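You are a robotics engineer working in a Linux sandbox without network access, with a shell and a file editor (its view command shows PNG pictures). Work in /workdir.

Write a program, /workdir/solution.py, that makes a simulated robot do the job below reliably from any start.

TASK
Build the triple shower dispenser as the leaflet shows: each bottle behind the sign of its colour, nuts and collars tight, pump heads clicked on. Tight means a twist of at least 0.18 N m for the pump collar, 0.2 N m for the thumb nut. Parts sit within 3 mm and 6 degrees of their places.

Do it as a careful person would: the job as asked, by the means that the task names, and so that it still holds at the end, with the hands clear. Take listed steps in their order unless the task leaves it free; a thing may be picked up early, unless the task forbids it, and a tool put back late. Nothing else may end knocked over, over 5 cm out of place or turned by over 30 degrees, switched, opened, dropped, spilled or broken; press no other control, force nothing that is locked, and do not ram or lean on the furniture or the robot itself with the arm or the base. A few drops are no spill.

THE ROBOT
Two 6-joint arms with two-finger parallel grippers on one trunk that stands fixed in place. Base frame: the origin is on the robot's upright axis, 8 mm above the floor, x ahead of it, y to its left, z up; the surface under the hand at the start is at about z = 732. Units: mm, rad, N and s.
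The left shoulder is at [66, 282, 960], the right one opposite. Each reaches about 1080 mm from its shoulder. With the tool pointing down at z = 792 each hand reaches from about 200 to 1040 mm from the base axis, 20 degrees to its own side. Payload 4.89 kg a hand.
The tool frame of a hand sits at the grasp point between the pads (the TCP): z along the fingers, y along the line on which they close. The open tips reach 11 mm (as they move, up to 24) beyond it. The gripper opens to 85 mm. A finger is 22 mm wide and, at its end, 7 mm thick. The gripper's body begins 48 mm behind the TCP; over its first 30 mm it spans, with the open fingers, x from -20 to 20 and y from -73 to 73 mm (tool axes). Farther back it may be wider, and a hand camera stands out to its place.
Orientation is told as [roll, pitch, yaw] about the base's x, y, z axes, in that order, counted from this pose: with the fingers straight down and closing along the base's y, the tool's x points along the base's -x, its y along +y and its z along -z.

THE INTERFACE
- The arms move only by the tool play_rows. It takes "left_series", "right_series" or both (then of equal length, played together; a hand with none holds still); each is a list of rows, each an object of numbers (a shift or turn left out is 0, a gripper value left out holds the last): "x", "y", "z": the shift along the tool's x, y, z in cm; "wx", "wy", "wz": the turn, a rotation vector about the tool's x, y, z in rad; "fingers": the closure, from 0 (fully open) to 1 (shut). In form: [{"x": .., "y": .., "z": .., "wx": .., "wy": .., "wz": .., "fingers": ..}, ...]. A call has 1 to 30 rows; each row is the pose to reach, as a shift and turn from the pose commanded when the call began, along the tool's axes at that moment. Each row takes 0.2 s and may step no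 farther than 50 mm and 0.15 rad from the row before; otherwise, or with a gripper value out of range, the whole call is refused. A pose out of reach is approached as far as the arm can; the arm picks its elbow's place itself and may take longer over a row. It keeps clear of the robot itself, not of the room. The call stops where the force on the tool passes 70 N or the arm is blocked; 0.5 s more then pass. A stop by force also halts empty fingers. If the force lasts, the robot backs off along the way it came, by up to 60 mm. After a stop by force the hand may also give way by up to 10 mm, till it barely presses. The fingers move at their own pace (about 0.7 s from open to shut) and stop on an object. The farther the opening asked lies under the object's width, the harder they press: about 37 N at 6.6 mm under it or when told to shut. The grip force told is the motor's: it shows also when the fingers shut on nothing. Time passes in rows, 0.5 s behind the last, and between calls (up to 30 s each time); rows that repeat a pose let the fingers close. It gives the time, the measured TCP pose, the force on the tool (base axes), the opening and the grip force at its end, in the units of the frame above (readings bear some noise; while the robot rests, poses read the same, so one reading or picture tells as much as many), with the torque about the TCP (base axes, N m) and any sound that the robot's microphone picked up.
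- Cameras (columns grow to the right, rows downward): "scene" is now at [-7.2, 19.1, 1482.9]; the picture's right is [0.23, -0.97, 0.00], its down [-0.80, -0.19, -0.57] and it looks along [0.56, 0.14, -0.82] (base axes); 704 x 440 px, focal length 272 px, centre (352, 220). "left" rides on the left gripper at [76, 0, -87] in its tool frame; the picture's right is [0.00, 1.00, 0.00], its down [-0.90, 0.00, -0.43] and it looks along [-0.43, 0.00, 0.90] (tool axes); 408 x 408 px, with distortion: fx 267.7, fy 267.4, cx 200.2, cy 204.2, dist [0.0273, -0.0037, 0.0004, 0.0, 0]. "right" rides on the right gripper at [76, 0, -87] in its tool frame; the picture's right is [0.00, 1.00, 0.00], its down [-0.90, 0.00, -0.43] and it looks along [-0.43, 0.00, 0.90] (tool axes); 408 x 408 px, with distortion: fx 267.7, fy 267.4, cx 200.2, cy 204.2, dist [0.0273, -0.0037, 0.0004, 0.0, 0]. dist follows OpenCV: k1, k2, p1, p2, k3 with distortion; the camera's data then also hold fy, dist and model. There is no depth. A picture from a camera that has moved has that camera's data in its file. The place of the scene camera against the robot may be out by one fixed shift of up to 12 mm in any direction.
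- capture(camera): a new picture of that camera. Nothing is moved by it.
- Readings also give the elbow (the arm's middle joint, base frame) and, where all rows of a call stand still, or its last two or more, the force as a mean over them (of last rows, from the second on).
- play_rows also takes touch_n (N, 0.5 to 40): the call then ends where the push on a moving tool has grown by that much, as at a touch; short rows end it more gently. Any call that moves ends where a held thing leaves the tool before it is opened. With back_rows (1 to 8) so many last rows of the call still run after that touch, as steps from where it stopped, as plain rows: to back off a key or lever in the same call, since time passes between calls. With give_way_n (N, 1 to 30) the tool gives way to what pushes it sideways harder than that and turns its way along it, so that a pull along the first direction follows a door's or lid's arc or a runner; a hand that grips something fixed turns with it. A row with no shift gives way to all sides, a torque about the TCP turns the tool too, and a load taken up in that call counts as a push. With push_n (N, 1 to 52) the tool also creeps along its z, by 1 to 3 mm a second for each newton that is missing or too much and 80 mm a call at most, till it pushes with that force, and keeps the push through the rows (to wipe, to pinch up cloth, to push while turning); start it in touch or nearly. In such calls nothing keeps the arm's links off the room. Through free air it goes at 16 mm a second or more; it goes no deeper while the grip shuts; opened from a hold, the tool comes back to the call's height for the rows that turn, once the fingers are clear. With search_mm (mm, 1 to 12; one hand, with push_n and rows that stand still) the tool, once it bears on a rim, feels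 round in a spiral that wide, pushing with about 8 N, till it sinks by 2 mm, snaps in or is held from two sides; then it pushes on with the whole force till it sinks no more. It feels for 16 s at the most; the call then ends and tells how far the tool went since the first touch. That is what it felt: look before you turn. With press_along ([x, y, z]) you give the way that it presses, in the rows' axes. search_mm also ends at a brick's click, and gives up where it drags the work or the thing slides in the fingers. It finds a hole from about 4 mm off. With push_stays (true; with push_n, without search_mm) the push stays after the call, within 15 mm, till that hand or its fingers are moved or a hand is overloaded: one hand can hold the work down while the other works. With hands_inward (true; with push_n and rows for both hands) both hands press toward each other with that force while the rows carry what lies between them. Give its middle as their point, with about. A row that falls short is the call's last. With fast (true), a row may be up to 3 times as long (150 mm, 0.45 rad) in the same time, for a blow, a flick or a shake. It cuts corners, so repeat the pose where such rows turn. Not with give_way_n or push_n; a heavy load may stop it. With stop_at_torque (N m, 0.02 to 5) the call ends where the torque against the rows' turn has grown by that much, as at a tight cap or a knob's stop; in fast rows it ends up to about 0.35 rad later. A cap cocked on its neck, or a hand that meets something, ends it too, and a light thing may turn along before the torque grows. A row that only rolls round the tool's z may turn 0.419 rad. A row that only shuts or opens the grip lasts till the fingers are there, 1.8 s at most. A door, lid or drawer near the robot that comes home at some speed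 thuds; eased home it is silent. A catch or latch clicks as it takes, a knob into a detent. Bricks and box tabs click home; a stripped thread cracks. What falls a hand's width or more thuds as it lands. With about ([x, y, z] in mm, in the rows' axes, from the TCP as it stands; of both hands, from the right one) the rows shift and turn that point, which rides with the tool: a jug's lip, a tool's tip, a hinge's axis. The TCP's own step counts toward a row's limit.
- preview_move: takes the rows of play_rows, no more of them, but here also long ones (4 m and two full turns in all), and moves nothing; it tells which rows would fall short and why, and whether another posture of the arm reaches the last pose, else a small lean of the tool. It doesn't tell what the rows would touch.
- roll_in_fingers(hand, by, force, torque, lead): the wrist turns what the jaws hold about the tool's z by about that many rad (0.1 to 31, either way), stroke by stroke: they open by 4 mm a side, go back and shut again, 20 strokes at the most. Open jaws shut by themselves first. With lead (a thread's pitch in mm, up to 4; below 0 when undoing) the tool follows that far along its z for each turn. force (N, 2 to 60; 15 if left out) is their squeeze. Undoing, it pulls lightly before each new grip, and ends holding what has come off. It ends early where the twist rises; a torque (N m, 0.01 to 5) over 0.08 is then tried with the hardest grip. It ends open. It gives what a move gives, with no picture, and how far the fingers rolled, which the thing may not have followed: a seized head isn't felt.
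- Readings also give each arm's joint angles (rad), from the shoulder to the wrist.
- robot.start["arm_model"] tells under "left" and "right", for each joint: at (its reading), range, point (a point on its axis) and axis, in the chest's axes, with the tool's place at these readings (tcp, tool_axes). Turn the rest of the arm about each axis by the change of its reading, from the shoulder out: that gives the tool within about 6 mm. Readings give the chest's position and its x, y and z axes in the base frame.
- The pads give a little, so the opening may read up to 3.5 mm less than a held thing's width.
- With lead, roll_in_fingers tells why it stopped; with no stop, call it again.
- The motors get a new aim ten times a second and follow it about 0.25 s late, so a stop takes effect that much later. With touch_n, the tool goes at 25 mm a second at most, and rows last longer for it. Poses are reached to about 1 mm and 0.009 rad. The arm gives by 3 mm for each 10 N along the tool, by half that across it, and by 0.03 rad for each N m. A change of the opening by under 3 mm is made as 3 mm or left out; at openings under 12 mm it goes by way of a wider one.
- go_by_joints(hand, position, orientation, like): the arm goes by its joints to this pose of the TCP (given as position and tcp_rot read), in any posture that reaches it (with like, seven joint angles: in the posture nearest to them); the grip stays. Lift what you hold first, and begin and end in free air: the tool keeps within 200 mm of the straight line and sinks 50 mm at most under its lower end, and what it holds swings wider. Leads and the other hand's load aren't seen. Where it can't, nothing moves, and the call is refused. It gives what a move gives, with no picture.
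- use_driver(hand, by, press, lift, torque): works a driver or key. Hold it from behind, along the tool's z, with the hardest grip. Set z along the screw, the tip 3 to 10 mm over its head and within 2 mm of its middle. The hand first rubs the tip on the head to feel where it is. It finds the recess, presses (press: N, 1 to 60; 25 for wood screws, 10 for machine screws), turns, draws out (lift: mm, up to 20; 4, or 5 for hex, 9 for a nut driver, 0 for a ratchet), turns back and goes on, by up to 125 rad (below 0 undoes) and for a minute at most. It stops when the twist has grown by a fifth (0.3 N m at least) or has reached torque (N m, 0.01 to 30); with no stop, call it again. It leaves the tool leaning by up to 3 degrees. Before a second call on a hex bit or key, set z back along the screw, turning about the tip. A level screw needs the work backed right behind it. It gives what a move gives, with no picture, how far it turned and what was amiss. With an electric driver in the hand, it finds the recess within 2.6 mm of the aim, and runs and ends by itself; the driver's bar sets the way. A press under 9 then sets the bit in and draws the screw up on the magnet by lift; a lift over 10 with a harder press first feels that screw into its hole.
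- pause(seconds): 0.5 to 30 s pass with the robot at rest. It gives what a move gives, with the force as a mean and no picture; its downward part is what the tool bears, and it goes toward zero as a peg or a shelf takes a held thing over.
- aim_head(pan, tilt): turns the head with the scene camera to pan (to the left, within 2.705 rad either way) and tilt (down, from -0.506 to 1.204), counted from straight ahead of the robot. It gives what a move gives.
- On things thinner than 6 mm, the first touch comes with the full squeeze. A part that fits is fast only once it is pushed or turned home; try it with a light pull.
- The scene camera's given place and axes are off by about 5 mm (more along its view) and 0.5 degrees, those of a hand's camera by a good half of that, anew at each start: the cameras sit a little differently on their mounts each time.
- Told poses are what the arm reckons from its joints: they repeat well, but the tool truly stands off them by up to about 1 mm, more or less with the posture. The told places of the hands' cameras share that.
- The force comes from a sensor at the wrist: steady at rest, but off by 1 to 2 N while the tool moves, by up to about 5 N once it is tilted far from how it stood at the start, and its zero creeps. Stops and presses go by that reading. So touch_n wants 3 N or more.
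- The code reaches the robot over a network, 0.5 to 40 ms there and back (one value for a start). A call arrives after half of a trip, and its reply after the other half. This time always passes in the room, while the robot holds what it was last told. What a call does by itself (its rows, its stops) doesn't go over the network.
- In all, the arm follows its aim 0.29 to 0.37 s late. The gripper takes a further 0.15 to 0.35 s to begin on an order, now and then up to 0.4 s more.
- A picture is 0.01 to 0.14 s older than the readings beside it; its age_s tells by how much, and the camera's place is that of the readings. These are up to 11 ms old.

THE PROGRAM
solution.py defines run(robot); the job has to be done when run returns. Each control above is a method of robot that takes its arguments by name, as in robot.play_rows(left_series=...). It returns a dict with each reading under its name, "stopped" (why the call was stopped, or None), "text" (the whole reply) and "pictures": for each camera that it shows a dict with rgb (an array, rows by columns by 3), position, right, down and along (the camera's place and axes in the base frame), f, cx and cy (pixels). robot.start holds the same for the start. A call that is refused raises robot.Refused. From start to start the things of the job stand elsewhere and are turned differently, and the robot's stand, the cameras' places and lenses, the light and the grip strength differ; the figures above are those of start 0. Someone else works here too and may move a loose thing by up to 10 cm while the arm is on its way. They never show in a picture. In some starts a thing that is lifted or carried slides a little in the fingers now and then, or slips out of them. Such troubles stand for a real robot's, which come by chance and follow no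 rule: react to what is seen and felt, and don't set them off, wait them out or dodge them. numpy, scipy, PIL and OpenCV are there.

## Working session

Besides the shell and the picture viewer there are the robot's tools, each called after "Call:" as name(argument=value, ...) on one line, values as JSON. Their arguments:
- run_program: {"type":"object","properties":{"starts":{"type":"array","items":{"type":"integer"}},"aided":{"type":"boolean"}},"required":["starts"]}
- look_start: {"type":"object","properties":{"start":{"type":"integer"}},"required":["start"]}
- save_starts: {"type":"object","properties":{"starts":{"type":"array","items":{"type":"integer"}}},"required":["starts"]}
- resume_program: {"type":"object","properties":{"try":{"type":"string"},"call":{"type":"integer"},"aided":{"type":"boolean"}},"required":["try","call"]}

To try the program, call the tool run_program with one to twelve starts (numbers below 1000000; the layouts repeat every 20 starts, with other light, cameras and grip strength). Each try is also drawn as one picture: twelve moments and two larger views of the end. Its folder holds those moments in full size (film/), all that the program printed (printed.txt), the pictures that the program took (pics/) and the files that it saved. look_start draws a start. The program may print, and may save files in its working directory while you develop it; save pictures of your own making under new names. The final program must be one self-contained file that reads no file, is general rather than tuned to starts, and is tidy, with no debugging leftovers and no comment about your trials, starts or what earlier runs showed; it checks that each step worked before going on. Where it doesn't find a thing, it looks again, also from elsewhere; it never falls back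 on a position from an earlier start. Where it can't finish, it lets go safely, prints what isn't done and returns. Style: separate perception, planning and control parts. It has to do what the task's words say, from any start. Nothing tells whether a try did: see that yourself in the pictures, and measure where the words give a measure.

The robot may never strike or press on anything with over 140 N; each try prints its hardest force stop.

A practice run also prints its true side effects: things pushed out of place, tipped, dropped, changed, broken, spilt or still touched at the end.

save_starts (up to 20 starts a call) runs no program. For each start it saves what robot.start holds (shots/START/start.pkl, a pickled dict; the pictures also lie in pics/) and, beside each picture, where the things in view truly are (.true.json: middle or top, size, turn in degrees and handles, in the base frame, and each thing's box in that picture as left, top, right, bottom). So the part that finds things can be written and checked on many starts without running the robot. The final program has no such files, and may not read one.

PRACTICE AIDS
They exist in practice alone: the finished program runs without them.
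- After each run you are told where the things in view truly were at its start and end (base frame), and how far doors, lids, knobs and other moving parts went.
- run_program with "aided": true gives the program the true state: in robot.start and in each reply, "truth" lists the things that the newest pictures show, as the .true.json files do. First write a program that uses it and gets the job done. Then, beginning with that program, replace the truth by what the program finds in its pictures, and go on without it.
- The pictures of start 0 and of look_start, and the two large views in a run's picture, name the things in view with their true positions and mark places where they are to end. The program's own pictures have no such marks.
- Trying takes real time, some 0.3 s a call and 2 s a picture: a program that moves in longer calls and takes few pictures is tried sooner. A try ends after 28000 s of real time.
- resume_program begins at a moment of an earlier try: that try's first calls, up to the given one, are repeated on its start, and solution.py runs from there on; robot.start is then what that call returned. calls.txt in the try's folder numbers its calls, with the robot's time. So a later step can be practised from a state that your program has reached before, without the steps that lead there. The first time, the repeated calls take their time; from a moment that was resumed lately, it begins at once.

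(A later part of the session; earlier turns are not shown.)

```bash
cd /workdir && cat src/80_job.py
```

```text
# =============================================================================
# CONTROL: the job
# =============================================================================
SEEN = 0.55
ATTEMPTS = 12


class Builder:
    def __init__(self, robot):
        self.refused = robot.Refused
        self.arms = [Arm(robot, side) for side in SIDES]
        self.scene, self.stand_seen, self.source = None, True, None
        self.surveys = itertools.count()

    # ---- moving

    def partner(self, arm):
        return self.arms[arm is self.arms[0]]

    def travel(self, arm, tool):
        if self.scene:
            path = plan_path(self.scene, arm.reach, arm.aim, tool, arm.opening, arm.load)
        else:
            top = raised(arm.aim, np.clip(tool[2, 3] - arm.aim[2, 3], 0, 2 * arm.reach.room(arm.aim)))
            path = arm.reach.sweep(arm.aim, top) + arm.reach.sweep(top, tool)
        if path is None:
            raise Trouble(f"there is no free way for the {arm.side} arm")
        if not arm.play(path):
            raise Trouble(f"the {arm.side} arm was stopped: {arm.stopped}")
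        arm.rest()
        if length(difference(arm.tool, tool)[0]) > 5:
            raise Trouble(f"the {arm.side} arm fell short")

    def park(self, arm):
        if length(difference(arm.aim, parking_pose(arm.side))[0]) > 10:
            self.travel(arm, parking_pose(arm.side))

    def go(self, arm, tool):
        self.park(self.partner(arm))
        self.travel(arm, tool)

    # ---- looking

    def look_from(self, arm, tools):
        views = []
        for tool in tools:
            self.go(arm, tool)
            views.append(arm.look())
        return views

    def look_at(self, arm, thing, yaws, tilt=0.45, farther=0.0):
        target = np.r_[thing.pivot[:2], max(thing.pivot[2], thing.heights[1] - 30)]
        distance = 170 + 0.8 * thing.shape.radius + farther
        tools = [plan_view(self.scene, arm.reach, target, distance, yaw, tilt) for yaw in yaws]
        return self.look_from(arm, [tool for tool in tools if tool is not None])

    def survey(self):
        attempt = next(self.surveys)
        return [self.look_from(arm, survey_poses(arm.side, attempt)) for arm in self.arms]

    def explore(self):
        """Finds the stand, calibrates the cameras on it, and finds the rest of the kit."""
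        for arm in self.arms:
            arm.line(raised(arm.aim, max(1130 - arm.aim[2, 3], 0)), 40.0)
            arm.fingers(FULL_OPENING)
        for _ in range(3):
            left, right = self.survey()
            views, pads = left + right, [Pads(left), Pads(right)]
            for pair in pads:
                pair.rough_mount()
            for view in views:
                view.mask_gripper()
            stand = find_stand(views, pads)
            if stand:
                break
        else:
            raise Trouble("the stand was not found")
        close = [self.look_from(arm, calibration_poses(arm.reach, stand)) for arm in self.arms[::-1]]
        calibrate(stand, views + close[0] + close[1], [Pads(left + close[1]), Pads(right + close[0])],
                  (5, 4, 3, 3, 2, 2, 1.5, 1.5))
        self.scene = Scene(find_kit(stand, views))

    def track_stand(self, views):
        """Measures the stand anew, with all that is fitted to it."""
        scene, before = self.scene, self.scene.stand.frame
        self.stand_seen = fit(scene.stand, views, (3, 3, 0, 0, 0, 0.03), scene.things, WIDE[2:], riders=scene.fitted.values()) > SEEN
        if not self.stand_seen:
            scene.move_stand(before)
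            raise Trouble("the stand is not where it was")

    def locate_stand(self):
        scene, views = self.scene, sum(self.survey(), [])
        places = []
        for (_, frame), angle in itertools.product(Chart(views, scene.level, *TABLE_AREA, 4.0).candidates(scene.stand, 3), ACROSS):
            scene.move_stand(frame @ turn(2, angle))
            places.append((fit(scene.stand, views, ON_TABLE, scene.things, riders=scene.fitted.values()), scene.stand.frame))
        scene.move_stand(ranked(places)[0][1])
        self.track_stand(views)

    def spot(self, part, views, area, cell, guesses=(), tumbled=False):
        """Searches an area of the table for a part, and notes where it is; tells whether it was found."""
        others, chart = self.scene.besides(part), Chart(views, self.scene.level, *area, cell)
        found = search(part, chart, others, 1, guesses)
        if tumbled and (not found or found[0][0] < SEEN + 0.2):
            found = ranked(found + [(score - 0.04, thing) for score, thing in search(part, chart, others, 2, guesses, True)])
        if not found or found[0][0] < SEEN:
            return False
        part.frame = found[0][1].frame
        if part.kind == "sign" and part.frame[2, 2] < 0.9:
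            right_way_up(part, views)
        self.scene.things = others + [part]
        return True

    def find(self, step, doubtful):
        """The part for a step. One whose place is in doubt is looked for nearby, then all over the table."""
        scene = self.scene
        parts = sorted(scene.loose(step.kind, step.colour), key=lambda part: part is not doubtful)
        if parts and parts[0] is not doubtful and parts[0].frame[2, 2] > 0.99:
            return parts[0]
        part = parts[0] if parts else Thing(step.kind, np.eye(4), scene.stand.scale, step.colour)
        scene.things = scene.besides(part)
        for hint in parts[:1] + scene.all(SEATS.get(step.kind, ("",))[0]):
            place = hint.at(raised(hint.frame, scene.level - hint.heights[0]))
            arm = min(self.arms, key=lambda arm: length(place.pivot - arm.reach.base))
            views = self.look_at(arm, place, bearing(place.pivot - arm.reach.base) + np.array([-1.5, 1.5, 0]), farther=50)
            if self.spot(part, views, (place.pivot[:2] - 180, place.pivot[:2] + 180), 2.0, [part.frame, step.goals(scene)[0]], hint is part):
                return part
        for tumbled in (False, True):
            if self.spot(part, sum(self.survey(), []), TABLE_AREA, 3.0, (), tumbled):
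                return part
        raise Trouble(f"the {part} was not found")

    # ---- picking

    def plan(self, part, step):
        if part.kind == "sign" and part.frame[0, 1] < -0.5:
            part.frame = part.frame @ turn(2, PI)
        if SYMMETRY[part.kind] == ANY_TURN:
            part.frame = part.frame @ turn(2, bearing(part.frame[2]))
        move = plan_route(self.scene, self.arms, part, step)
        if move is None:
            raise Trouble(f"no grasp takes the {part} to its place")
        return move

    def sight(self, part, move):
        """Measures a part from the side and from over its grasp, where the hand then stands."""
        arm, expected = move.arm, part.at(part.frame)
        grasp = part.frame @ move.grasp.frame
        yaw, roll = lean_and_yaw(grasp)[1], arm.reach.posture(grasp)[1]
        views = self.look_at(arm, part, [yaw - np.copysign(PI / 2, roll)])
        hovers = [grasp @ shift(z=-back) for back in np.arange(HOVER, 160, 15)]
        wide = [tool for tool in hovers if self.scene.arm_clearance(arm.reach, tool, FULL_OPENING) > 6]
        arm.fingers(FULL_OPENING if wide else move.grasp.opening)
        views += self.look_from(arm, (wide or hovers)[:1])
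        others = self.scene.besides(part)
        fit(expected, views, ON_TABLE, others)
        seen = settle(expected, views, others, self.scene.level)[1]
        if likeness(seen, views[-1:], others) < SEEN - 0.1 or likeness(seen, views, others) < SEEN:
            raise Trouble(f"the {part} is not where it was")
        if part.kind == "sign" and seen.frame[2, 2] < 0.9:
            right_way_up(seen, views)
        move, spin = difference(part.frame, seen.frame)
        part.frame = seen.frame
        if length(move) > 5 or length(spin) > 0.2:
            raise Trouble(f"the {part} lies otherwise than it seemed")

    def grip(self, arm, part, grasp):
        tool = part.frame @ grasp.frame
        arm.fingers(grasp.opening)
        arm.line(tool @ shift(z=-32))
        self.scene.failed_grips.append(tool)
        if not arm.line(tool, 4.0, touch_n=5):
            raise Trouble(f"the fingers met something on the way to the {part}")
        if part.heights[1] < self.scene.level + 7 and arm.feel(-8 * UP, 3):
            arm.line(raised(arm.aim, 1.5))
        miss = inverse(arm.tool) @ tool
        arm.fingers(0)
        if not max(grasp.width - 4, 0.4) < arm.opening < grasp.width + 3:
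            raise Trouble(f"the fingers did not close on the {part}")
        self.scene.failed_grips.pop()
        arm.load, arm.width, self.source = part, arm.opening, (part.frame, move.lift)
        arm.hold = shift(miss[0, 3], 0, miss[2, 3]) @ turn(1, miss[0, 2]) @ inverse(grasp.frame)

    def pick(self, part, move):
        self.sight(part, move)
        self.grip(move.arm, part, move.grasp)
        if not move.arm.line(raised(move.arm.aim, move.lift), 5.0, touch_n=10):
            raise Trouble(f"the {part} does not come free")

    def check_hold(self, arm, view):
        """Measures where the load sits in the fingers, as it may have slid."""
        seen = arm.load.at(arm.load.frame)
        fit(seen, [view], (3, 0.3, 3, 0.01, 0.15, 0.1), (), (8, 6, 4, 3, 2, 2), arm.tool[:3, :3])
        points = seen.shape.points[Outline(seen, view).index]
        slide = view.project(seen.to_base(points))[0] - view.project(arm.load.to_base(points))[0]
        if len(slide) and length(slide).mean() > 2.5:
            arm.load.frame, arm.hold = seen.frame, inverse(arm.tool) @ seen.frame

    # ---- placing

    def carry(self, arm, frame):
        self.go(arm, frame @ inverse(arm.hold))

    def lower(self, arm, goal, entry, landing=0.0):
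        """Takes the load down to where it touches; tells whether that is as deep as it should go."""
        arm.line(raised(goal, entry + 4) @ inverse(arm.hold))
        arm.feel(-UP * (entry + 8))
        return arm.load.position[2] - goal[2, 3] < landing + 2.2

    def withdraw(self, arm):
        """Lets go, and backs off far enough to open the fingers wide."""
        arm.fingers(max(arm.opening, arm.width + PLAY))
        tools = [arm.aim @ shift(z=-back) for back in np.arange(HOVER, 160, 15)]
        tools = [tool for tool in tools if self.scene.arm_clearance(arm.reach, tool, FULL_OPENING) > 6] + tools
        arm.line(tools[0])
        arm.fingers(FULL_OPENING)

    def set_down(self, arm, goal, entry):
        part = arm.load
        self.carry(arm, raised(goal, entry + 15))
        self.check_hold(arm, arm.look())
        self.lower(arm, goal, entry)
        self.withdraw(arm)
        part.frame = goal

    def insert(self, arm, step, goal):
        """Brings the load over its place, measures both once more, and lowers it. It feels for the way in if need be."""
        part = arm.load
        entry, landing = step.entry * part.scale, step.landing * part.scale
        self.check_hold(arm, arm.look())
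        self.carry(arm, raised(goal, entry + 15))
        for _ in range(3):
            view = arm.look()
            self.check_hold(arm, view)
            self.track_stand([view])
            goal = step.goal_near(self.scene, goal)
            if self.lower(arm, goal, entry, landing):
                return
            arm.push_down(8, search_mm=3)
            if part.position[2] - goal[2, 3] < landing + 2.2:
                return
            arm.line(raised(arm.aim, goal[2, 3] + entry + 15 - part.position[2]))
        raise Trouble(f"the {part} does not go in")

    def screw(self, arm, step, part):
        """Turns a nut or a collar down till it is tight."""
        torque, lead = THREADS[step.kind]
        seat = step.goal_near(self.scene, part.frame)
        seated = (seat @ inverse(arm.hold))[2, 3]
        for _ in range(8):
            stop = arm.roll(31, lead * part.scale, torque=torque)
            if "torque asked for" in stop:
                part.frame = seat
                return
            arm.line(tool_pose((*seat[:2, 3], max(arm.aim[2, 3], seated + 1)), lean_and_yaw(arm.aim)[1]))
        raise Trouble(f"the {part} does not get tight")

    def press(self, arm, step, part):
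        """Lets go of a pump head on its stem, and presses it with the shut fingers till it clicks."""
        seat = step.goal_near(self.scene, part.frame)
        self.withdraw(arm)
        home = plan_press(self.scene, arm, part.at(seat))
        self.go(arm, raised(home, HOVER))
        arm.fingers(0)
        arm.line(raised(home, step.entry + 3))
        arm.feel(-UP * (step.entry + 4))
        for force in (12, 20, 30, 40, 50):
            arm.push_down(force)
            if arm.heard:
                break
        else:
            raise Trouble("the head did not click")
        part.frame = seat
        arm.line(raised(arm.aim, 10))

    def verify(self, arm, step, part):
        """Looks at a fitted part from two sides to see that it sits at its place."""
        yaw, roll = lean_and_yaw(arm.aim)[1], arm.reach.posture(arm.aim)[1]
        views = [arm.look()] + self.look_at(arm, part, [yaw - np.copysign(PI / 2, roll)], 0.6)
        self.track_stand(views)
        others = self.scene.besides(part)
        part.frame = goal = step.goal_near(self.scene, part.frame)
        fit(part, views, (4, 4, 0, 0, 0, 0.1), others)
        score, seen = settle(part, views, others, self.scene.level)
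        part.frame = seen.frame
        move, spin = difference(goal, part.frame)
        if score < SEEN or length(move) > 3 or length(spin) > np.radians(6):
            raise Trouble(f"the {part} does not sit right")

    # ---- the steps

    def pull_stand(self):
        """Slides the empty stand a little nearer if one of its posts is out of reach."""
        stand, move = self.scene.stand, plan_pull(self.scene, self.arms)
        if move:
            arm, tool = move.arm, stand.frame @ move.grasp.frame
            self.go(arm, tool @ shift(z=-HOVER))
            self.grip(arm, stand, move.grasp)
            arm.line(move.goal @ move.grasp.frame, 2.0, touch_n=25)
            self.withdraw(arm)
            self.stand_seen = False

    def fit_part(self, step, part):
        move = self.plan(part, step)
        self.pick(part, move)
        if not move.final:
            self.set_down(move.arm, move.goal, move.descent)
            return
        self.insert(move.arm, step, move.goal)
        if step.kind in THREADS:
            self.screw(move.arm, step, part)
        elif step.kind == "head":
            self.press(move.arm, step, part)
        self.withdraw(move.arm)
        self.verify(move.arm, step, part)
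        self.scene.fitted[step] = part

    def recover(self):
        """Puts back what is held, and takes the hands out of the work."""
        for arm in self.arms:
            if arm.load:
                self.set_down(arm, *self.source)
            elif arm.opening < FULL_OPENING - 2:
                arm.width = max(arm.opening, arm.width)
                self.withdraw(arm)

    def do(self, step):
        part = None
        for _ in range(ATTEMPTS):
            try:
                self.recover()
                if not self.stand_seen:
                    self.locate_stand()
                part = self.find(step, part)
                self.fit_part(step, part)
                if step in self.scene.fitted:
                    return
            except (Trouble, self.refused) as trouble:
                print(f"{step}: {trouble}")
        raise Trouble(f"the {step} could not be fitted")


def run(robot):
    builder, steps = Builder(robot), leaflet_steps()
    try:
        builder.explore()
        builder.pull_stand()
        while steps:
            builder.do(steps[0])
            steps.pop(0)
        print("The dispenser is built.")
    except (Trouble, robot.Refused) as trouble:
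        print(f"Stopped, as {trouble}. Not done: {', '.join(map(str, steps))}.")
    try:
        builder.recover()
        for arm in builder.arms:
            builder.park(arm)
    except (Trouble, robot.Refused) as trouble:
        print(f"The hands are not parked, as {trouble}.")
```

```bash
cd /workdir && cat src/10_geometry.py src/20_models.py
```

```text
import functools
import itertools

import cv2
import numpy as np
from scipy.spatial import ConvexHull
from scipy.spatial.transform import Rotation

# =============================================================================
# GEOMETRY: poses are 4 x 4 matrices, lengths are in mm
# =============================================================================
PI = np.pi
UP = np.array([0.0, 0.0, 1.0])
SIDES = ("left", "right")


def pose(position=(0, 0, 0), axes=None):
    frame = np.eye(4)
    frame[:3, 3] = position
    if axes is not None:
        frame[:3, :3] = axes
    return frame


def shift(x=0.0, y=0.0, z=0.0):
    return pose((x, y, z))


def raised(frame, height):
    return shift(z=height) @ frame


def turn(axis, angle):
    """A turn about the x (0), y (1) or z (2) axis."""
    frame = np.eye(4)
    i, j = (axis + 1) % 3, (axis + 2) % 3
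    frame[i, i] = frame[j, j] = np.cos(angle)
    frame[j, i], frame[i, j] = np.sin(angle), -np.sin(angle)
    return frame


def inverse(frame):
    return pose(-frame[:3, :3].T @ frame[:3, 3], frame[:3, :3].T)


def apply(frame, points):
    return np.asarray(points, float) @ frame[:3, :3].T + frame[:3, 3]


def nudged(frame, move=(0, 0, 0), spin=(0, 0, 0), about=None):
    """The frame after a shift and a turn (about its origin or a point) in base axes."""
    axes = Rotation.from_rotvec(spin).as_matrix()
    about = frame[:3, 3] if about is None else np.asarray(about, float)
    return pose(about + axes @ (frame[:3, 3] - about) + move, axes @ frame[:3, :3])


def difference(start, end):
    """The shift and the rotation vector, in base axes, that lead from one frame to another."""
    return end[:3, 3] - start[:3, 3], Rotation.from_matrix(end[:3, :3] @ start[:3, :3].T).as_rotvec()


def length(vector):
    return np.linalg.norm(vector, axis=-1)


def dot(a, b):
    return (a * b).sum(-1)


def unit(vector):
    return vector / np.maximum(length(vector), 1e-9)[..., None]


def wrap(angle):
    return (angle + PI) % (2 * PI) - PI


def bearing(vector):
    return np.arctan2(vector[..., 1], vector[..., 0])


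def ring(radius, z, x=0.0, y=0.0, count=28):
    angles = np.arange(count) * 2 * PI / count
    return np.column_stack([x + radius * np.cos(angles), y + radius * np.sin(angles), np.full(count, z, float)])


def rectangle(half_x, half_y, z, x=0.0, y=0.0, rounding=0.0):
    points = []
    for quarter, (sx, sy) in enumerate(((1, 1), (-1, 1), (-1, -1), (1, -1))):
        for angle in (quarter + np.linspace(0, 1, 5 if rounding else 1)) * PI / 2:
            points.append((x + sx * (half_x - rounding) + rounding * np.cos(angle),
                           y + sy * (half_y - rounding) + rounding * np.sin(angle), z))
    return np.array(points)


def block(half_x, half_y, low, high, x=0.0, y=0.0, rounding=0.0):
    return np.vstack([rectangle(half_x, half_y, z, x, y, rounding) for z in (low, high)])


def lathe(*profile, x=0.0, y=0.0):
    """The corners of an upright round body, from (radius, height) pairs."""
    return np.vstack([ring(radius, z, x, y) for radius, z in profile])


def rod(start, end, radius):
    start, end = np.array(start, float), np.array(end, float)
    axes = Rotation.align_vectors([unit(end - start)], [UP])[0].as_matrix()
    return np.vstack([ring(radius, 0, count=16) @ axes.T + point for point in (start, end)])


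class Shape:
    """A union of convex solids, with sample points on every edge that a camera could see.

    Marks are closed lines on level faces, such as the rims of holes, each with the sign of its face's normal.
    Hollows are convex spaces that are cut out of the solids.
    """

    def __init__(self, solids, marks=(), step=2.0, hollows=()):
        self.hollow = Shape(hollows, step=100.0) if hollows else None
        self.corners = np.vstack(solids)
        self.middle = (self.corners.min(0) + self.corners.max(0)) / 2
        self.half = np.ptp(self.corners, axis=0) / 2
        self.radius = length(self.corners - self.middle).max()
        planes, edges = [], []
        for index, corners in enumerate(solids):
            hull = ConvexHull(corners)
            planes.append(np.unique(hull.equations.round(5), axis=0))
            normals = hull.equations[:, :3]
            for face, corner in itertools.product(range(len(normals)), range(3)):
                other = hull.neighbors[face, corner]
                if other > face and normals[face] @ normals[other] < 0.99999:
                    start, end = corners[np.delete(hull.simplices[face], corner)]
                    edges.append((start, end, normals[face], normals[other], index))
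        for line, sign in marks:
            edges += [(start, end, sign * UP, sign * UP, -1) for start, end in zip(line, np.roll(line, 1, 0))]
        self.planes = np.vstack(planes).astype(np.float32)
        self.first_plane = np.cumsum([0] + [len(p) for p in planes[:-1]])
        rows = []
        for start, end, normal_a, normal_b, index in edges:
            size = length(end - start)
            count = max(1, round(size / step))
            rows += [np.r_[start + (end - start) * (i + 0.5) / count, (end - start) / size, normal_a, normal_b,
                           size / count, index] for i in range(count)]
        rows = np.array(rows)
        inside = self.depths(rows[:, :3]) < 0.02
        inside[np.arange(len(rows)), rows[:, 13].astype(int)] = False
        rows = rows[~inside.any(1) | (rows[:, 13] < 0)]
        self.points, self.tangents, self.normal_a, self.normal_b = np.split(rows[:, :12], 4, axis=1)
        self.sizes, self.owner = rows[:, 12], rows[:, 13].astype(int)
        self.sharp = ((self.normal_a * self.normal_b).sum(1) < 0.45) | (self.owner < 0)
        points = np.vstack([self.corners, self.points] + [corners.mean(0) for corners in solids])
        points = points[self.distances(points) < 0.5]
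        self.sparse = points[np.unique((points / 4).round(), axis=0, return_index=True)[1]]

    def depths(self, points):
        """How far each point lies outside each solid (below zero: inside)."""
        return np.maximum.reduceat(points @ self.planes[:, :3].T + self.planes[:, 3], self.first_plane, axis=1)

    def distances(self, points):
        outside = self.depths(points).min(1)
        return np.maximum(outside, -self.hollow.distances(points)) if self.hollow else outside

    def spans(self, eye, points, margin):
        """Where the line from the eye to each point enters and leaves each solid, grown by the margin."""
        at_eye = (self.planes[:, :3] @ eye + self.planes[:, 3] - margin).astype(np.float32)
        slope = (points - eye).astype(np.float32) @ self.planes[:, :3].T
        slope[slope == 0] = 1e-9
        crossing = -at_eye / slope
        enters = np.maximum.reduceat(np.where(slope < 0, crossing, 0), self.first_plane, axis=1)
        leaves = np.minimum.reduceat(np.where(slope > 0, crossing, 1), self.first_plane, axis=1)
        return enters, leaves

    def hides(self, eye, points, margin=-0.05):
        """Whether the shape stands between the eye and each point."""
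        enters, leaves = self.spans(eye, points, margin)
        hidden = enters < leaves
        if self.hollow:
            first, last = self.hollow.spans(eye, points, -margin)
            hidden &= ~((first[:, None] <= enters[..., None]) & (last[:, None] >= leaves[..., None])).any(2)
        return hidden.any(1)


# =============================================================================
# MODELS: the kit's parts at their nominal size (the true size is measured), and the gripper
# =============================================================================
# The stand's frame lies on the table under its middle; its front, with the signs, is toward -y.
PLATE, PITCH, ROW_Y, TRAY_Y, SIGN_Y = 10.0, 66.0, 34.0, -26.2, -62.0
POST_X, POST_SHOULDER, POST_TOP = 122.0, 103.0, 123.5
FENCE_TOP, SLOT_TOP, POCKET_TOP = 11.5, 18.2, 33.1
BOTTLE_TOP, BAR_TOP, FLANGE, INSERT_TOP = 118.0, 5.0, 100.7, 134.0
COLOUR_ORDER = ("blue", "yellow", "green")


def shaft(rim, floor):
    """The space under and just over an opening."""
    return np.vstack([rim + 25 * UP, rim * (1, 1, 0) + floor * UP])


def tray_shape():
    body, rim = [rectangle(99.7, 15.9, 20, rounding=5), rectangle(99, 15, 0, rounding=5)], rectangle(96.9, 13.1, 20, rounding=2)
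    return Shape([np.vstack(body)], [(rim, 1)], hollows=[shaft(rim, 2.5)])


def stand_shape():
    solids = [block(140, 71.8, 0, 8.2), block(103.8, 18.8, 7, FENCE_TOP, y=TRAY_Y)]
    marks = [(rectangle(102.2, 17.3, FENCE_TOP, y=TRAY_Y), 1)]
    for x in (-PITCH, 0, PITCH):
        solids += [block(30, 30, 7, POCKET_TOP, x, ROW_Y), block(28.6, 5.6, 7, SLOT_TOP, x, SIGN_Y)]
        marks += [(rectangle(26.7, 26.7, POCKET_TOP, x, ROW_Y), 1), (rectangle(26.1, 3.1, SLOT_TOP, x, SIGN_Y), 1)]
    for x in (-POST_X, POST_X):
        solids += [lathe((7.25, 7), (7.25, POST_SHOULDER), x=x, y=ROW_Y),
                   lathe((3.6, POST_SHOULDER - 1), (3.6, POST_TOP), x=x, y=ROW_Y)]
    return Shape(solids, marks, 3.0, [shaft(rim, PLATE) for rim, _ in marks])


def bottle_shape():
    body = [rectangle(half, half, z, rounding=rounding) for half, z, rounding in
            ((22.5, 0, 5.8), (24.7, 2.2, 8), (24.7, 84, 8), (22.9, 87.1, 6.5), (19.5, 88.5, 2))]
    return Shape([np.vstack(body), lathe((12.3, 87), (12.3, BOTTLE_TOP - 0.2))], [(ring(9.2, BOTTLE_TOP - 0.2), 1)])


def bar_shape():
    holes = [(15.1, x) for x in (-PITCH, 0, PITCH)] + [(4.7, x) for x in (-POST_X, POST_X)]
    return Shape([block(137.9, 21.7, 0, BAR_TOP)],
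                 [(ring(radius, z, x), sign) for radius, x in holes for z, sign in ((BAR_TOP, 1), (0, -1))])


SHAPES = {
    "stand": stand_shape(),
    "bottle": bottle_shape(),
    "bar": bar_shape(),
    "tray": tray_shape(),
    "sign": Shape([block(24.9, 2, 0, 28)], step=1.0),
    "nut": Shape([lathe((13, 5), (13, 16)), lathe((8, 0), (8, 6))], [(ring(4.15, 16), 1), (ring(4.15, 0), -1)], 1.0),
    "collar": Shape([lathe((15.9, 0), (15.9, 17))], [(ring(7.85, 17), 1), (ring(13, 0), -1)], 1.0),
    "insert": Shape([lathe((12.05, FLANGE), (12.05, FLANGE + 2)), lathe((7.65, FLANGE + 1), (7.65, 116)),
                     lathe((3.95, 115), (3.95, INSERT_TOP)), lathe((2.3, 64), (7, 73), (7, FLANGE + 1)),
                     lathe((2.3, 0), (2.3, 65))], step=1.5),
    "head": Shape([lathe((11.8, 15.5), (11.8, 22.5), (10.8, 23.5)), lathe((9.2, 0), (9.2, 17)),
                   rod((0, -8, 18.4), (0, -46.4, 18.4), 3.1), rod((0, -44.9, 18.9), (0, -51, 11.6), 3.1)], step=1.0),
    "rack": Shape([block(89, 17, 97.7, 109.2), block(89, 32, 0, 5.8), block(4, 17, 5, 99, -85), block(4, 17, 5, 99, 85)]),
    "holder": Shape([block(100, 20, 0, 5.8), block(100, 3.2, 4, 15, y=5.9), block(100, 3.2, 4, 15, y=-5.9)]),
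    "board": Shape([block(86, 32, 0, 10)]),
    "trestle": Shape([block(99, 6, 0, 5), block(5, 32, 0, 15, -99), block(5, 32, 0, 15, 99)]),
    "leaflet": Shape([np.vstack([rectangle(212, 2, 0), rectangle(212, 2, 272, y=140)])], step=8.0),
}

# In how many turns about its own axis a part looks the same.
ANY_TURN = 24
SYMMETRY = {"tray": 2, "sign": 2, "bottle": 4, "bar": 2, "nut": ANY_TURN, "insert": ANY_TURN, "collar": ANY_TURN, "head": 1}
# The fixtures in which parts wait, with their places there.
SEATS = {"sign": ("holder", [(x + dx, 0, 5.5) for x in (-68, 0, 68) for dx in (-7, 0, 7)]),
         "insert": ("rack", [(x, 0, 8.5) for x in (-55, 0, 55)])}
NESTED = ({"insert", "rack"}, {"insert", "bottle"}, {"insert", "bar"}, {"insert", "collar"}, {"insert", "head"},
          {"bar", "stand"}, {"bar", "bottle"}, {"bar", "trestle"}, {"head", "board"}, {"nut", "stand"}, {"collar", "bottle"})
# How a part may rest: the direction of its own frame that points down, and the height of what bears it.
RESTS = {
    "tray": [(-UP, 0)],
    "sign": [(-UP, 5.5), ((0, 1, 0), 0), (-UP, 0)],
    "bottle": [(-UP, 0), ((1, 0, 0), 0)],
    "bar": [(-UP, 15.6), (-UP, 0)],
    "nut": [(-UP, 0), (UP, 0), ((1, 0, 0), 0)],
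    "collar": [(-UP, 0), (UP, 0), ((1, 0, 0), 0)],
    "insert": [((1, 0, -0.097), 0)],
    "head": [(-UP, 10.4), ((0, -0.38, -1), 10), ((0, -0.38, -1), 0), (UP, 0), ((1, -0.2, -0.17), 0), ((-1, -0.2, -0.17), 0)],
}


def alike(kind, frame):
    """The frames in which a part looks as it does in the given one."""
    return [frame @ turn(2, 2 * PI * i / SYMMETRY[kind]) for i in range(SYMMETRY[kind])]


class Thing:
    """A part or a fixture at its place."""

    def __init__(self, kind, frame, scale, colour=None, shape=None):
        self.kind, self.frame, self.scale, self.colour = kind, frame, scale, colour
        self.shape = shape or SHAPES[kind]

    def __str__(self):
        return f"{self.colour} {self.kind}" if self.colour in COLOUR_ORDER else self.kind

    def at(self, frame):
        return Thing(self.kind, frame, self.scale, self.colour, self.shape)

    @property
    def position(self):
        return self.frame[:3, 3]

    @property
    def pivot(self):
        return self.to_base(self.shape.middle)

    @property
    def heights(self):
        """The heights of the lowest and the highest point."""
        heights = self.shape.corners @ self.frame[2, :3] * self.scale + self.frame[2, 3]
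        return heights.min(), heights.max()

    def to_base(self, points):
        return apply(self.frame, np.asarray(points) * self.scale)

    def to_local(self, points):
        return apply(inverse(self.frame), points) / self.scale

    def place(self, x=0.0, y=0.0, z=0.0):
        """The frame at a point of the model."""
        return self.frame @ pose(np.array([x, y, z]) * self.scale)

    def resting(self, down, height):
        """The thing over the origin, with that direction of its own pointing down and its lowest point at the height."""
        thing = self.at(pose(axes=Rotation.align_vectors([-UP], [down])[0].as_matrix()))
        return self.at(shift(*-thing.pivot[:2], height - thing.heights[0]) @ thing.frame)

    def distance_to(self, points, cap=20.0):
        """The least distance to the points (below zero: one lies inside), where it is less than the cap."""
        local = self.to_local(points)
        local = local[(abs(local - self.shape.middle) < self.shape.half + cap).all(1)]
        return min(cap, self.shape.distances(local).min() * self.scale) if len(local) else cap

    def gap(self, other, cap=20.0):
        beyond = np.maximum(abs(self.to_local(other.pivot) - self.shape.middle) - self.shape.half, 0)
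        if length(beyond) * self.scale > other.shape.radius * other.scale + cap:
            return cap
        return min(a.distance_to(b.to_base(b.shape.sparse), cap) for a, b in ((self, other), (other, self)))

    def hides(self, eye, points):
        sight, to_middle = unit(points - eye), self.pivot - eye
        near = length(np.cross(sight, to_middle)) < self.shape.radius * self.scale
        if near.any():
            near[near] = self.shape.hides(self.to_local(eye), self.to_local((points - 1.5 * sight)[near]), 0.3)
        return near


def tip_depth(opening):
    """How far the finger tips reach beyond the TCP."""
    return np.sqrt(57.2 ** 2 - (opening / 2 - 5.6) ** 2) - 32.7


def fingers_and_palm(opening):
    """Convex solids in the tool frame."""
    half, tip = opening / 2, tip_depth(opening)
    finger = [block(11, 3.7, tip - 37, tip, y=half + 3.7),
              block(7.5, 3, tip - 40, tip - 6, y=half + 10),
              np.vstack([block(19.5, 6, tip - 48, tip - 38, y=half + 7.3), block(19.5, 6, -82, -76, y=12.7)]),
              np.vstack([block(14, 12, tip - 56, tip - 43, y=half + 20),
                         block(14, 12, -74 - 0.4 * half, -62 - 0.4 * half, y=50 + 0.2 * half)])]
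    palm = np.vstack([rectangle(15, 21, -48), rectangle(17, 42, -78)])
    return finger + [corners * (1, -1, 1) for corners in finger] + [palm]


@functools.cache
def hand_shape(opening):
    wrist = [block(17, 42, -101, -77), np.vstack([ring(42, z, count=12) for z in (-290, -100)])]
    camera = np.vstack([block(17, 16, -113, -83, x=76), block(4, 8, -124, -112, x=36)])
    return Shape(fingers_and_palm(opening) + wrist + [camera, block(12, 19, -118, -83, x=-41)], step=5.0)


def hand(tool, opening):
    return Thing("hand", tool, 1.0, shape=hand_shape(2 * round(opening / 2)))
```

```bash
cd /workdir && cat src/50_reach.py src/60_plan.py
```

```text
# =============================================================================
# PLANNING: reach, clearance, paths, views and grasps
# =============================================================================
TOOL_DOWN = pose(axes=np.diag([-1.0, 1.0, -1.0]))
CAMERA_AT = np.array([76.0, 0.0, -87.0])
CAMERA_TILT = 0.445
FULL_OPENING = 85.0
LIMB_RADIUS = 65.0


def lean_and_yaw(tool):
    """Splits a tool's attitude into a yaw about the vertical and a lean (a level rotation vector)."""
    axis = np.cross(-UP, tool[:3, 2])
    lean = unit(axis) * np.arctan2(length(axis), -tool[2, 2])
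    level = Rotation.from_rotvec(-lean).as_matrix() @ tool[:3, :3]
    return lean, bearing(-level[:, 0])


def tool_pose(position, yaw=0.0, lean=(0, 0, 0)):
    return nudged(pose(position) @ turn(2, yaw) @ TOOL_DOWN, spin=lean)


def camera_pose(target, distance, yaw, tilt):
    """The tool pose whose camera looks at a target, facing the yaw and tilted from straight down."""
    tool = turn(2, yaw) @ turn(1, CAMERA_TILT - tilt) @ TOOL_DOWN
    sight = np.array([np.cos(yaw) * np.sin(tilt), np.sin(yaw) * np.sin(tilt), -np.cos(tilt)])
    return pose(target - distance * sight - tool[:3, :3] @ CAMERA_AT) @ tool


def straight(start, end, step, turn_step=0.13, least=1):
    move, spin = difference(start, end)
    count = int(max(least, np.ceil(length(move) / step), np.ceil(length(spin) / turn_step)))
    return [nudged(start, move * i / count, spin * i / count) for i in range(1, count + 1)]


class Reach:
    """The inverse kinematics of one arm, in its elbow-up posture."""

    def __init__(self, model, chest):
        points, axes = np.array(model["point"]) + chest, np.array(model["axis"])
        self.base = points[0]
        self.upper = length(np.cross(points[3] - points[1], axes[1]))
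        self.fore = length(np.cross(points[4] - points[3], axes[1]))
        self.aside = (points[5] - points[0]) @ axes[1]
        self.wrist = abs((points[6] - points[5]) @ axes[5])
        self.hand = abs((np.array(model["tcp"]) + chest - points[5]) @ axes[6])
        self.roll_limit = model["range"][-1][1]

    def heading(self, tool):
        wrist = tool[..., :3, 3] - self.hand * tool[..., :3, 2] - self.base
        return bearing(wrist) - np.arcsin(self.aside / np.maximum(length(wrist[..., :2]), abs(self.aside)))

    def posture(self, tool):
        """For one pose or many: the room (mm) left to the ends of the reach, the wrist's roll, and the wrist's joints."""
        heading, fingers, camera_side = self.heading(tool), tool[..., :3, 2], tool[..., :3, 0]
        ahead = np.stack([np.cos(heading), np.sin(heading), 0 * heading], -1)
        across = np.cross(UP, ahead)
        link = unit(np.cross(fingers, across))
        wrist = tool[..., :3, 3] - self.hand * fingers - self.base
        joint = wrist - self.wrist * link
        span = np.hypot(dot(joint, ahead), joint[..., 2])
        roll = np.arctan2(dot(camera_side, np.cross(fingers, link)), -dot(camera_side, link))
        nearest = np.clip(-dot(self.base[:2], joint[..., :2]) / length(joint[..., :2]) ** 2, 0, 1)
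        to_trunk = length(self.base[:2] + nearest[..., None] * joint[..., :2])
        room = np.min([self.upper + self.fore - span, span - 165, 200 * (self.roll_limit - abs(roll)),
                       300 * (0.93 - abs(dot(fingers, across))), dot(joint, ahead) - 60, 3 * (to_trunk - 215)], axis=0)
        return room, roll, self.base + np.array([wrist, joint, joint - self.aside * across])

    def limbs(self, tool):
        """Points along the wrist and the forearm."""
        wrist, joint, forearm = self.posture(tool)[2]
        out, span = unit(forearm - self.base), length(forearm - self.base)
        along = (span ** 2 + self.upper ** 2 - self.fore ** 2) / (2 * span)
        elbow = self.base + along * out + np.sqrt(max(self.upper ** 2 - along ** 2, 0)) * unit(UP - out[2] * out)
        return np.vstack([np.linspace(wrist, joint, 3), np.linspace(joint, forearm, 4), np.linspace(forearm, elbow, 9)])

    def room(self, tool):
        return self.posture(tool)[0]

    def cost(self, tool):
        """How awkward tool poses are; infinite where they are out of reach or the fingers do not point down enough."""
        room, roll, _ = self.posture(tool)
        tilt = np.arccos(np.clip(-tool[..., 2, 2], -1, 1))
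        crossing = ramp(abs(tool[..., 1, 3] - self.base[1]), 250, 850)
        cost = 2 * tilt + 4 * abs(tool[..., 2, 1]) + 0.1 * abs(roll) + ramp(room, 50, 6) + 0.8 * crossing
        return np.where((room < 6) | (tilt > 1.16), np.inf, cost)

    def sweep(self, start, end, step=40.0):
        """Poses along a line on which the wrist turns the way that keeps it inside its range."""
        (lean_a, yaw_a), (lean_b, yaw_b) = lean_and_yaw(start), lean_and_yaw(end)
        yaw_a, yaw_b = (near + wrap(yaw - near) for yaw, near in
                        ((yaw_a, self.heading(start) + self.posture(start)[1]),
                         (yaw_b, self.heading(end) + self.posture(end)[1])))
        move = end[:3, 3] - start[:3, 3]
        count = int(max(1, np.ceil(length(move) / step), np.ceil((abs(yaw_b - yaw_a) + length(lean_b - lean_a)) / 0.14)))
        return [tool_pose(start[:3, 3] + move * t, yaw_a + (yaw_b - yaw_a) * t, lean_a + (lean_b - lean_a) * t)
                for t in np.arange(1, count + 1) / count]


class Scene:
    """The table and all that is known to be on it."""

    def __init__(self, things):
        self.things, self.fitted, self.failed_grips = things, {}, []
        self.stand, self.leaflet = self.all("stand")[0], self.all("leaflet")[0]
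        self.level = self.stand.position[2]
        self.area = ConvexHull([thing.position[:2] for thing in things]).equations

    def all(self, kind):
        return [thing for thing in self.things if thing.kind == kind]

    def loose(self, kind, colour):
        return [thing for thing in self.all(kind) if thing.colour == colour and thing not in self.fitted.values()]

    def besides(self, thing):
        return [other for other in self.things if other is not thing]

    def move_stand(self, frame):
        change = frame @ inverse(self.stand.frame)
        for thing in (self.stand, *self.fitted.values()):
            thing.frame = change @ thing.frame

    def clearance(self, body, ignore=(), cap=20.0):
        gaps = [body.gap(thing, cap + 10) - 10 if thing.kind == "leaflet" else body.gap(thing, cap)
                for thing in self.things if thing not in ignore]
        return min(gaps + [cap, body.heights[0] - self.level])

    def arm_clearance(self, reach, tool, opening, ignore=(), cap=20.0):
        """The clearance of a hand and its arm; below zero where the pose is out of reach."""
        if reach.room(tool) < 3:
            return -100.0
        limbs = reach.limbs(tool)
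        lowest = limbs[:, 2].min() - self.level
        near = self.things if lowest < 280 else [self.leaflet]
        to_wall = self.leaflet.position[0] + 190 - limbs[:, 0].max()
        free = min(lowest, to_wall, *(thing.distance_to(limbs, cap + LIMB_RADIUS) for thing in near))
        return min(free - LIMB_RADIUS, self.clearance(hand(tool, opening), ignore, cap))

    def lift_height(self, part, frame):
        """How far a part has to rise from a frame to come clear of what it rests in."""
        below = [thing for thing in self.besides(part) if part.at(frame).gap(thing) < 1.5]
        heights = (h for h in range(10, 130, 10) if all(part.at(raised(frame, h)).gap(thing) > 3 for thing in below))
        return max(next(heights, 130) + 10, 30)


def parking_pose(side):
    sign = 1 if side == "left" else -1
    return tool_pose((380, 700 * sign, 1140), 0.8 * sign)


def survey_poses(side, attempt):
    """High poses from which a hand sees its half of the table; they differ from one attempt to the next."""
    outer, inner = (500, 200) if side == "left" else (-400, -100)
    yaw = (0, 0.7, -0.7)[attempt % 3]
    return [camera_pose(np.array([x, y - 120 * yaw, 1220]), 0, yaw, 0.26)
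            for x, y in ((380, outer), (680, outer), (680, inner), (380, inner))]


def calibration_poses(reach, stand):
    """Poses over the stand that differ in the wrist's roll."""
    out = unit((stand.position - reach.base) * (1, 1, 0))
    poses = [tool_pose(stand.position, bearing(out), np.cross(-UP, out) * lean) @ shift(z=-250) for lean in np.arange(0, 1, 0.05)]
    tool = next((tool for tool in poses if reach.room(tool) > 15), poses[-1])
    return [tool @ turn(2, reach.posture(tool)[1] - roll) for roll in np.linspace(-2.5, 2.5, 5)]


def plan_path(scene, reach, start, end, opening, load=None):
    """A free way between two tool poses. An empty hand goes high; a load is carried slowly and no higher than need be."""
    def clearance(tool):
        free = scene.arm_clearance(reach, tool, opening, [load])
        return min(free, scene.clearance(load.at(tool @ inverse(start) @ load.frame), [load])) if load else free

    def over(tool, height, pull):
        toward = (reach.base + (480, -0.2 * reach.base[1], 0) - tool[:3, 3]) * (1, 1, 0)
        return nudged(tool, unit(toward) * min(pull, length(toward)) + UP * (height - tool[2, 3]))

    def climbing_late(level_leg):
        heights = [start[2, 3] + max(scene.level + 40 - load.heights[0], 0)]
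        for tool in level_leg:
            heights.append(next((height for height in np.arange(heights[-1], tool[2, 3], 10)
                                 if clearance(over(tool, height, 0)) >= 20), tool[2, 3]))
        heights = np.array(heights[1:])
        return [over(tool, max(heights[i:] - 20 * np.arange(-1, len(heights) - i - 1).clip(0)), 0)
                for i, tool in enumerate(level_leg)]

    lowest = max(start[2, 3], end[2, 3])
    cruise = scene.level + (start[2, 3] - load.heights[0] + 40 if load else 25 + min(160, length(end[:2, 3] - start[:2, 3])))
    needed = [18, np.clip(clearance(start) - 1, -20, 8), np.clip(clearance(end) - 1, 0, 8)]
    options = itertools.product((0, 50, 120, 300), lowest + np.arange(0, 360, 20))
    for pull, height in sorted(options, key=lambda option: option[0] + abs(option[1] - cruise)):
        corners = [start, over(start, height, pull), over(end, height, pull), end]
        if min(map(reach.room, corners[1:])) >= 3 and all(
                clearance(tool) >= least for i, least in zip((1, 0, 2), needed) for tool in reach.sweep(*corners[i:i + 2], 20.0)):
            if load and not pull:
                corners[1:3] = climbing_late(corners[1:2] + reach.sweep(*corners[1:3], 20.0))[:-1] + corners[2:3]
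            return [tool for a, b in zip(corners, corners[1:]) if not np.allclose(a, b, atol=1e-3)
                    for tool in reach.sweep(a, b, 30.0 if load else 40.0)]
    return None


def plan_view(scene, reach, target, distance, yaw, tilt=0.4):
    """A free tool pose whose camera looks at the target, as near as may be to the wished direction."""
    options = itertools.product(np.arange(-8, 8) * PI / 8, (-0.3, 0, 0.25, 0.5, 0.75), (0, 40, 90, 160))
    for swing, lean, back in sorted(options, key=lambda o: abs(o[0]) + 2 * abs(o[1]) + o[2] / 70):
        tool = camera_pose(target, distance + back, yaw + swing, tilt + lean)
        if reach.room(tool) > 20 and tool[2, 2] < -0.6 and scene.arm_clearance(reach, tool, FULL_OPENING, cap=30) >= 30:
            return tool
    return None


ROUND = np.arange(ANY_TURN) * 2 * PI / ANY_TURN
ACROSS, ALONG = np.array([0, PI]), np.array([0.5 * PI, 1.5 * PI])
STEEP, ANY_TILT = np.arange(-45, 46, 15), np.arange(-105, 106, 15)
SLANTED = np.array([-60, -45, -30, 30, 45, 60])
BESIDE_SPOUT, UNDER_SPOUT = np.r_[ALONG - 0.45, ALONG + 0.45], np.r_[ACROSS - 0.2, ACROSS + 0.2]
# Where a part may be pinched: point, turns about its axis, tilts (degrees), width, reach of the tips beyond the point, cost.
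PINCHES = {
    "tray": [((x, y, 15), ACROSS, STEEP, 2.8, 6, abs(x) / 40) for x in (0, -45, 45) for y in (-14.5, 14.5)]
    + [((x, 0, 11), ACROSS, STEEP, 31.8, 6, 3) for x in (-45, 0, 45)],
    "sign": [((0, 0, 22), ACROSS, STEEP, 4, 7, 0), ((0, 0, 14), ALONG, (-90, 90), 49.8, 0.5, 3),
             ((0, 0, 4), ALONG, (-45, 45), 49.8, -10.3, 3), ((0, 0, 9), ALONG, (-60, 60), 49.8, -5.8, 3)],
    "bottle": [((0, 0, 106), ROUND, ANY_TILT, 24.6, 13, 0)] + [((0, 0, z), ROUND[::6], ANY_TILT, 49.4, 12, 2) for z in (70, 50)],
    "stand": [((x, ROW_Y, 92), ROUND, SLANTED, 14.5, 9, 0) for x in (-POST_X, POST_X)],
    "bar": [((x, 0, 2.5), ACROSS, STEEP, 43.4, 6, abs(x) / 15) for x in (0, -33, 33)],
    "nut": [((0, 0, 10.5), ROUND, ANY_TILT, 26, 6.5, 0), ((0, 0, 13), ROUND, SLANTED, 26, 5, 1),
            ((0, 0, 3), ROUND, SLANTED + 180, 26, 5, 1)],
    "collar": [((0, 0, 10), ROUND, ANY_TILT, 31.8, 6.5, 0), ((0, 0, 16), ROUND, SLANTED, 31.8, 9, 1),
               ((0, 0, 1), ROUND, SLANTED + 180, 31.8, 9, 1)],
    "insert": [((0, 0, 111), ROUND, ANY_TILT, 15.3, 5.5, 0)],
    "head": [((0, 0, 19.5), ALONG, ANY_TILT, 23.6, 9, 0), ((0, 0, 19.5), BESIDE_SPOUT, ANY_TILT, 23.6, 9, 1),
             ((0, 0, 19.5), ALONG, (180,), 23.6, 2.5, 2), ((0, 0, 2), UNDER_SPOUT, (-75, 75), 18.4, 5.5, 3),
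             ((0, 0, 7), UNDER_SPOUT, SLANTED + 180, 18.4, -0.5, 3), ((0, 0, -9), UNDER_SPOUT, SLANTED, 18.4, -0.5, 3)],
}
PLAY, HOVER = 11.0, 45.0


class Grasp:
    """A pose of the tool in a part's frame."""

    def __init__(self, part, frame, width, cost):
        self.part, self.frame, self.width, self.cost = part, frame, width, cost
        self.opening = width + PLAY

    def sound(self):
        """Whether the shut hand meets the part with the faces of its pads alone."""
        return self.part.kind == "tray" or hand(self.frame, self.width + 2).gap(self.part) > 0


@functools.cache
def grasps(kind, scale):
    part, found = Thing(kind, np.eye(4), scale), []
    for point, turns, tilts, width, bite, cost in PINCHES[kind]:
        for angle, tilt, shorter in itertools.product(turns, np.radians(tilts), (0, 1.2, 2.5, 5)[:1 + (bite > -5) + (bite > 2) + (bite > 5)]):
            frame = (pose(np.array(point) * scale) @ turn(2, angle) @ turn(1, tilt) @ TOOL_DOWN
                     @ shift(z=bite - shorter - tip_depth(width * scale)))
            found.append(Grasp(part, frame, width * scale, cost + 0.5 * shorter))
    return found


class Move:
    """A way to take a part to a goal: the arm, the grasp, the lift at the start and the straight descent at the end."""

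    def __init__(self, arm, grasp, goal, lift, descent):
        self.arm, self.grasp, self.goal, self.lift, self.descent = arm, grasp, goal, lift, descent
        self.final = True


def plan_move(scene, arms, part, frame, goals, descent, goal_costs=0.0, coaxial=False):
    """The easiest move that takes a part from a frame to one of the goals, if there is any."""
    def free(arm, grasp, tool):
        return grasp.sound and all(scene.arm_clearance(arm.reach, tool @ shift(z=-back), grasp.opening, [part]) > 1.2
                                   for back in (0, 15, HOVER))

    def cost(arm, tools, widths, rise):
        tips = tools[..., 2, 3] + tools[..., 2, 2] * tip_depth(widths) - 11 * abs(tools[..., 2, 0]) - (
            widths / 2 + 7) * abs(tools[..., 2, 1])
        costs = [arm.reach.cost(poses) for poses in (tools, raised(tools, rise), tools @ shift(z=-HOVER))]
        tried = sum(ramp(length(tools[..., :3, 3] - grip[:3, 3]), 40, 10) * ramp((tools * grip)[..., :3, :3].sum((-1, -2)), 2.3, 3)
                    for grip in scene.failed_grips)
        return np.where(tips > scene.level + 0.5, np.max(costs, axis=0) + tried, np.inf)

    lift, goals = scene.lift_height(part, frame), np.array(goals)
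    options = [grasp for grasp in grasps(part.kind, part.scale) if not coaxial or grasp.frame[2, 2] < -0.999]
    tools, widths = frame @ np.array([grasp.frame for grasp in options]), np.array([grasp.width for grasp in options])
    starts = [(grasp.cost + first, arm, grasp) for arm in arms for grasp, first in zip(options, cost(arm, tools, widths, lift))]
    best, least = None, np.inf
    for first, arm, grasp in sorted(starts, key=lambda start: start[0]):
        if first >= least:
            break
        totals = first + goal_costs + cost(arm, goals @ grasp.frame, grasp.width, descent + 15)
        order = np.argsort(totals)[:(totals < least).sum()]
        if len(order) and free(arm, grasp, frame @ grasp.frame):
            index = next((index for index in order if free(arm, grasp, goals[index] @ grasp.frame)), None)
            if index is not None:
                best, least = Move(arm, grasp, goals[index], lift, descent), totals[index]
    return best


class Step:
    """A step of the leaflet: a part and its place in the stand.

    The part comes straight down from the entry height and may be stopped at the landing height, both counted from
    its place. Where it has a host, it is centred on that earlier part.
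    """

    def __init__(self, kind, place, entry, landing=0.0, colour=None, host=None):
        self.kind, self.place, self.entry, self.landing = kind, place, entry, landing
        self.colour, self.host = colour, host

    def __str__(self):
        side = ("left ", "middle ", "right ")[1 + int(np.sign(self.place[0]))]
        return (f"{self.colour} " if self.colour else "" if self.kind in ("tray", "bar") else side) + self.kind

    def goals(self, scene):
        frame = scene.stand.place(*self.place)
        if self.host:
            host = scene.fitted[self.host]
            frame[:2, 3] = host.to_base(host.shape.corners.max(0) * UP)[:2]
        return alike(self.kind, frame)

    def goal_near(self, scene, frame):
        return min(self.goals(scene), key=lambda goal: length(difference(goal, frame)[1]))


def leaflet_steps():
    columns = list(zip((-PITCH, 0, PITCH), COLOUR_ORDER))
    tray = Step("tray", (0, TRAY_Y, PLATE), 9)
    signs = [Step("sign", (x, SIGN_Y, PLATE), 9, colour=colour) for x, colour in columns]
    bottles = [Step("bottle", (x, ROW_Y, PLATE), 24, colour=colour) for x, colour in columns]
    bar = Step("bar", (0, ROW_Y, POST_SHOULDER), 25)
    nuts = [Step("nut", (x, ROW_Y, POST_SHOULDER + BAR_TOP), 16, 9.8) for x in (-POST_X, POST_X)]
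    inserts = [Step("insert", (*step.place[:2], PLATE + BOTTLE_TOP - FLANGE), 101, host=step) for step in bottles]
    collars = [Step("collar", (*step.place[:2], 116.2), 45, 8.3, host=step) for step in bottles]
    heads = [Step("head", (*step.place[:2], 150.6), 12, 7.5, host=step) for step in collars]
    return [tray, *signs, *bottles, bar, *nuts, *inserts, *collars, *heads]


# The torque (N m) to which a part is tightened, and its thread's lead.
THREADS = {"nut": (0.3, 1.2), "collar": (0.27, 3.0)}


def plan_fitting(scene, arms, part, frame, step):
    """The easiest move that takes a part from a frame straight to its place in the stand."""
    keep_face = np.array([0, 4]) if step.kind == "sign" else 0.0
    return plan_move(scene, arms, part, frame, step.goals(scene), step.entry * part.scale, keep_face, step.kind in THREADS)


def plan_press(scene, arm, head):
    """The easiest tool pose that has the lowest edge of the shut finger tips on the middle of a head's top."""
    top = head.to_base(head.shape.corners.max(0) * UP)
    lean = np.cross(-UP, unit((top - arm.reach.base) * (1, 1, 0)))
    tools = [tool_pose(top, yaw, lean * tilt) for yaw in (lean_and_yaw(arm.aim)[1], *ROUND) for tilt in np.arange(0, 0.6, 0.05)]
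    tools = [tool @ shift(11 * np.clip(8 * tool[2, 0], -1, 1), 0, -tip_depth(0)) for tool in tools]
    return min(tools, key=lambda tool: arm.reach.cost(raised(tool, HOVER)) + 0.15 * length(difference(arm.aim, tool)[1])
               + 10 * (scene.leaflet.gap(hand(tool, FULL_OPENING)) < 15))


def plan_pull(scene, arms):
    """Where a post stands too far off for a nut to be screwed on: the least slide of the stand that brings it in reach."""
    def room(frame):
        tools = [tool_pose(stand.at(frame).to_base((x, ROW_Y, POST_TOP)) + (HOVER + 12) * UP) for x in (-POST_X, POST_X)]
        return min(max(arm.reach.room(tool) for arm in arms) for tool in tools)

    stand = scene.stand
    if room(stand.frame) > 12:
        return None
    slides = itertools.product(range(0, 41, 5), ROUND[::2], np.radians(np.arange(-20, 21, 4)))
    frames = [nudged(stand.frame, (way * np.cos(heading), way * np.sin(heading), 0), angle * UP)
              for way, heading, angle in sorted(slides, key=lambda slide: slide[0] + 100 * abs(slide[2]))]
    for wanted in (28, 18, 10):
        for frame in frames:
            if room(frame) > wanted and all(stand.at(frame).gap(thing) > min(stand.gap(thing) - 1, 8) for thing in scene.besides(stand)):
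                move = plan_move(scene, arms, stand, stand.frame, [frame], 0)
                if move:
                    return move
    return None


def free_spots(scene, part, count):
    """Places on the bare table, among the kit and handy for both arms, with room round them for a part."""
    def room(spot):
        column = np.array([(*spot, scene.level + height) for height in (4, 60, 110)])
        return min(thing.distance_to(column, wanted) for thing in scene.besides(part))

    wanted = part.shape.radius * part.scale + 55
    spots = np.array(list(itertools.product(range(330, 900, 30), range(-420, 450, 30))), float)
    spots = spots[(spots @ scene.area[:, :2].T + scene.area[:, 2]).max(1) < 0]
    spots = spots[np.argsort([length(spot - (520, 0)) - 12 * room(spot) for spot in spots])]
    chosen = []
    while len(spots) and len(chosen) < count:
        chosen.append(spots[0])
        spots = spots[length(spots - spots[0]) > 120]
    return chosen


def plan_route(scene, arms, part, step):
    """The first of the fewest moves that take a part to its place; between them it is put on the table and taken anew."""
    def onward(frame, stops):
        goals = [goal for stop in stops for goal in alike(part.kind, stop)]
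        return plan_move(scene, arms, part, frame, goals, 10) if stops else plan_fitting(scene, arms, part, frame, step)

    move, stops = onward(part.frame, []), []
    if move:
        return move
    frames = [shift(*spot) @ turn(2, yaw) @ part.resting(down, scene.level).frame for spot in free_spots(scene, part, 3)
              for down, height in RESTS[part.kind] if height == 0 for yaw in ROUND[::3]]
    frames = [frame for frame in frames if all(part.at(frame).gap(thing) > 8 for thing in scene.besides(part))]
    while not move:
        leads_on = [onward(frame, stops) is not None for frame in frames]
        if not any(leads_on):
            return None
        stops, frames = ([frame for frame, good in zip(frames, leads_on) if good == wanted] for wanted in (True, False))
        move = onward(part.frame, stops)
    move.final = False
    return move
```

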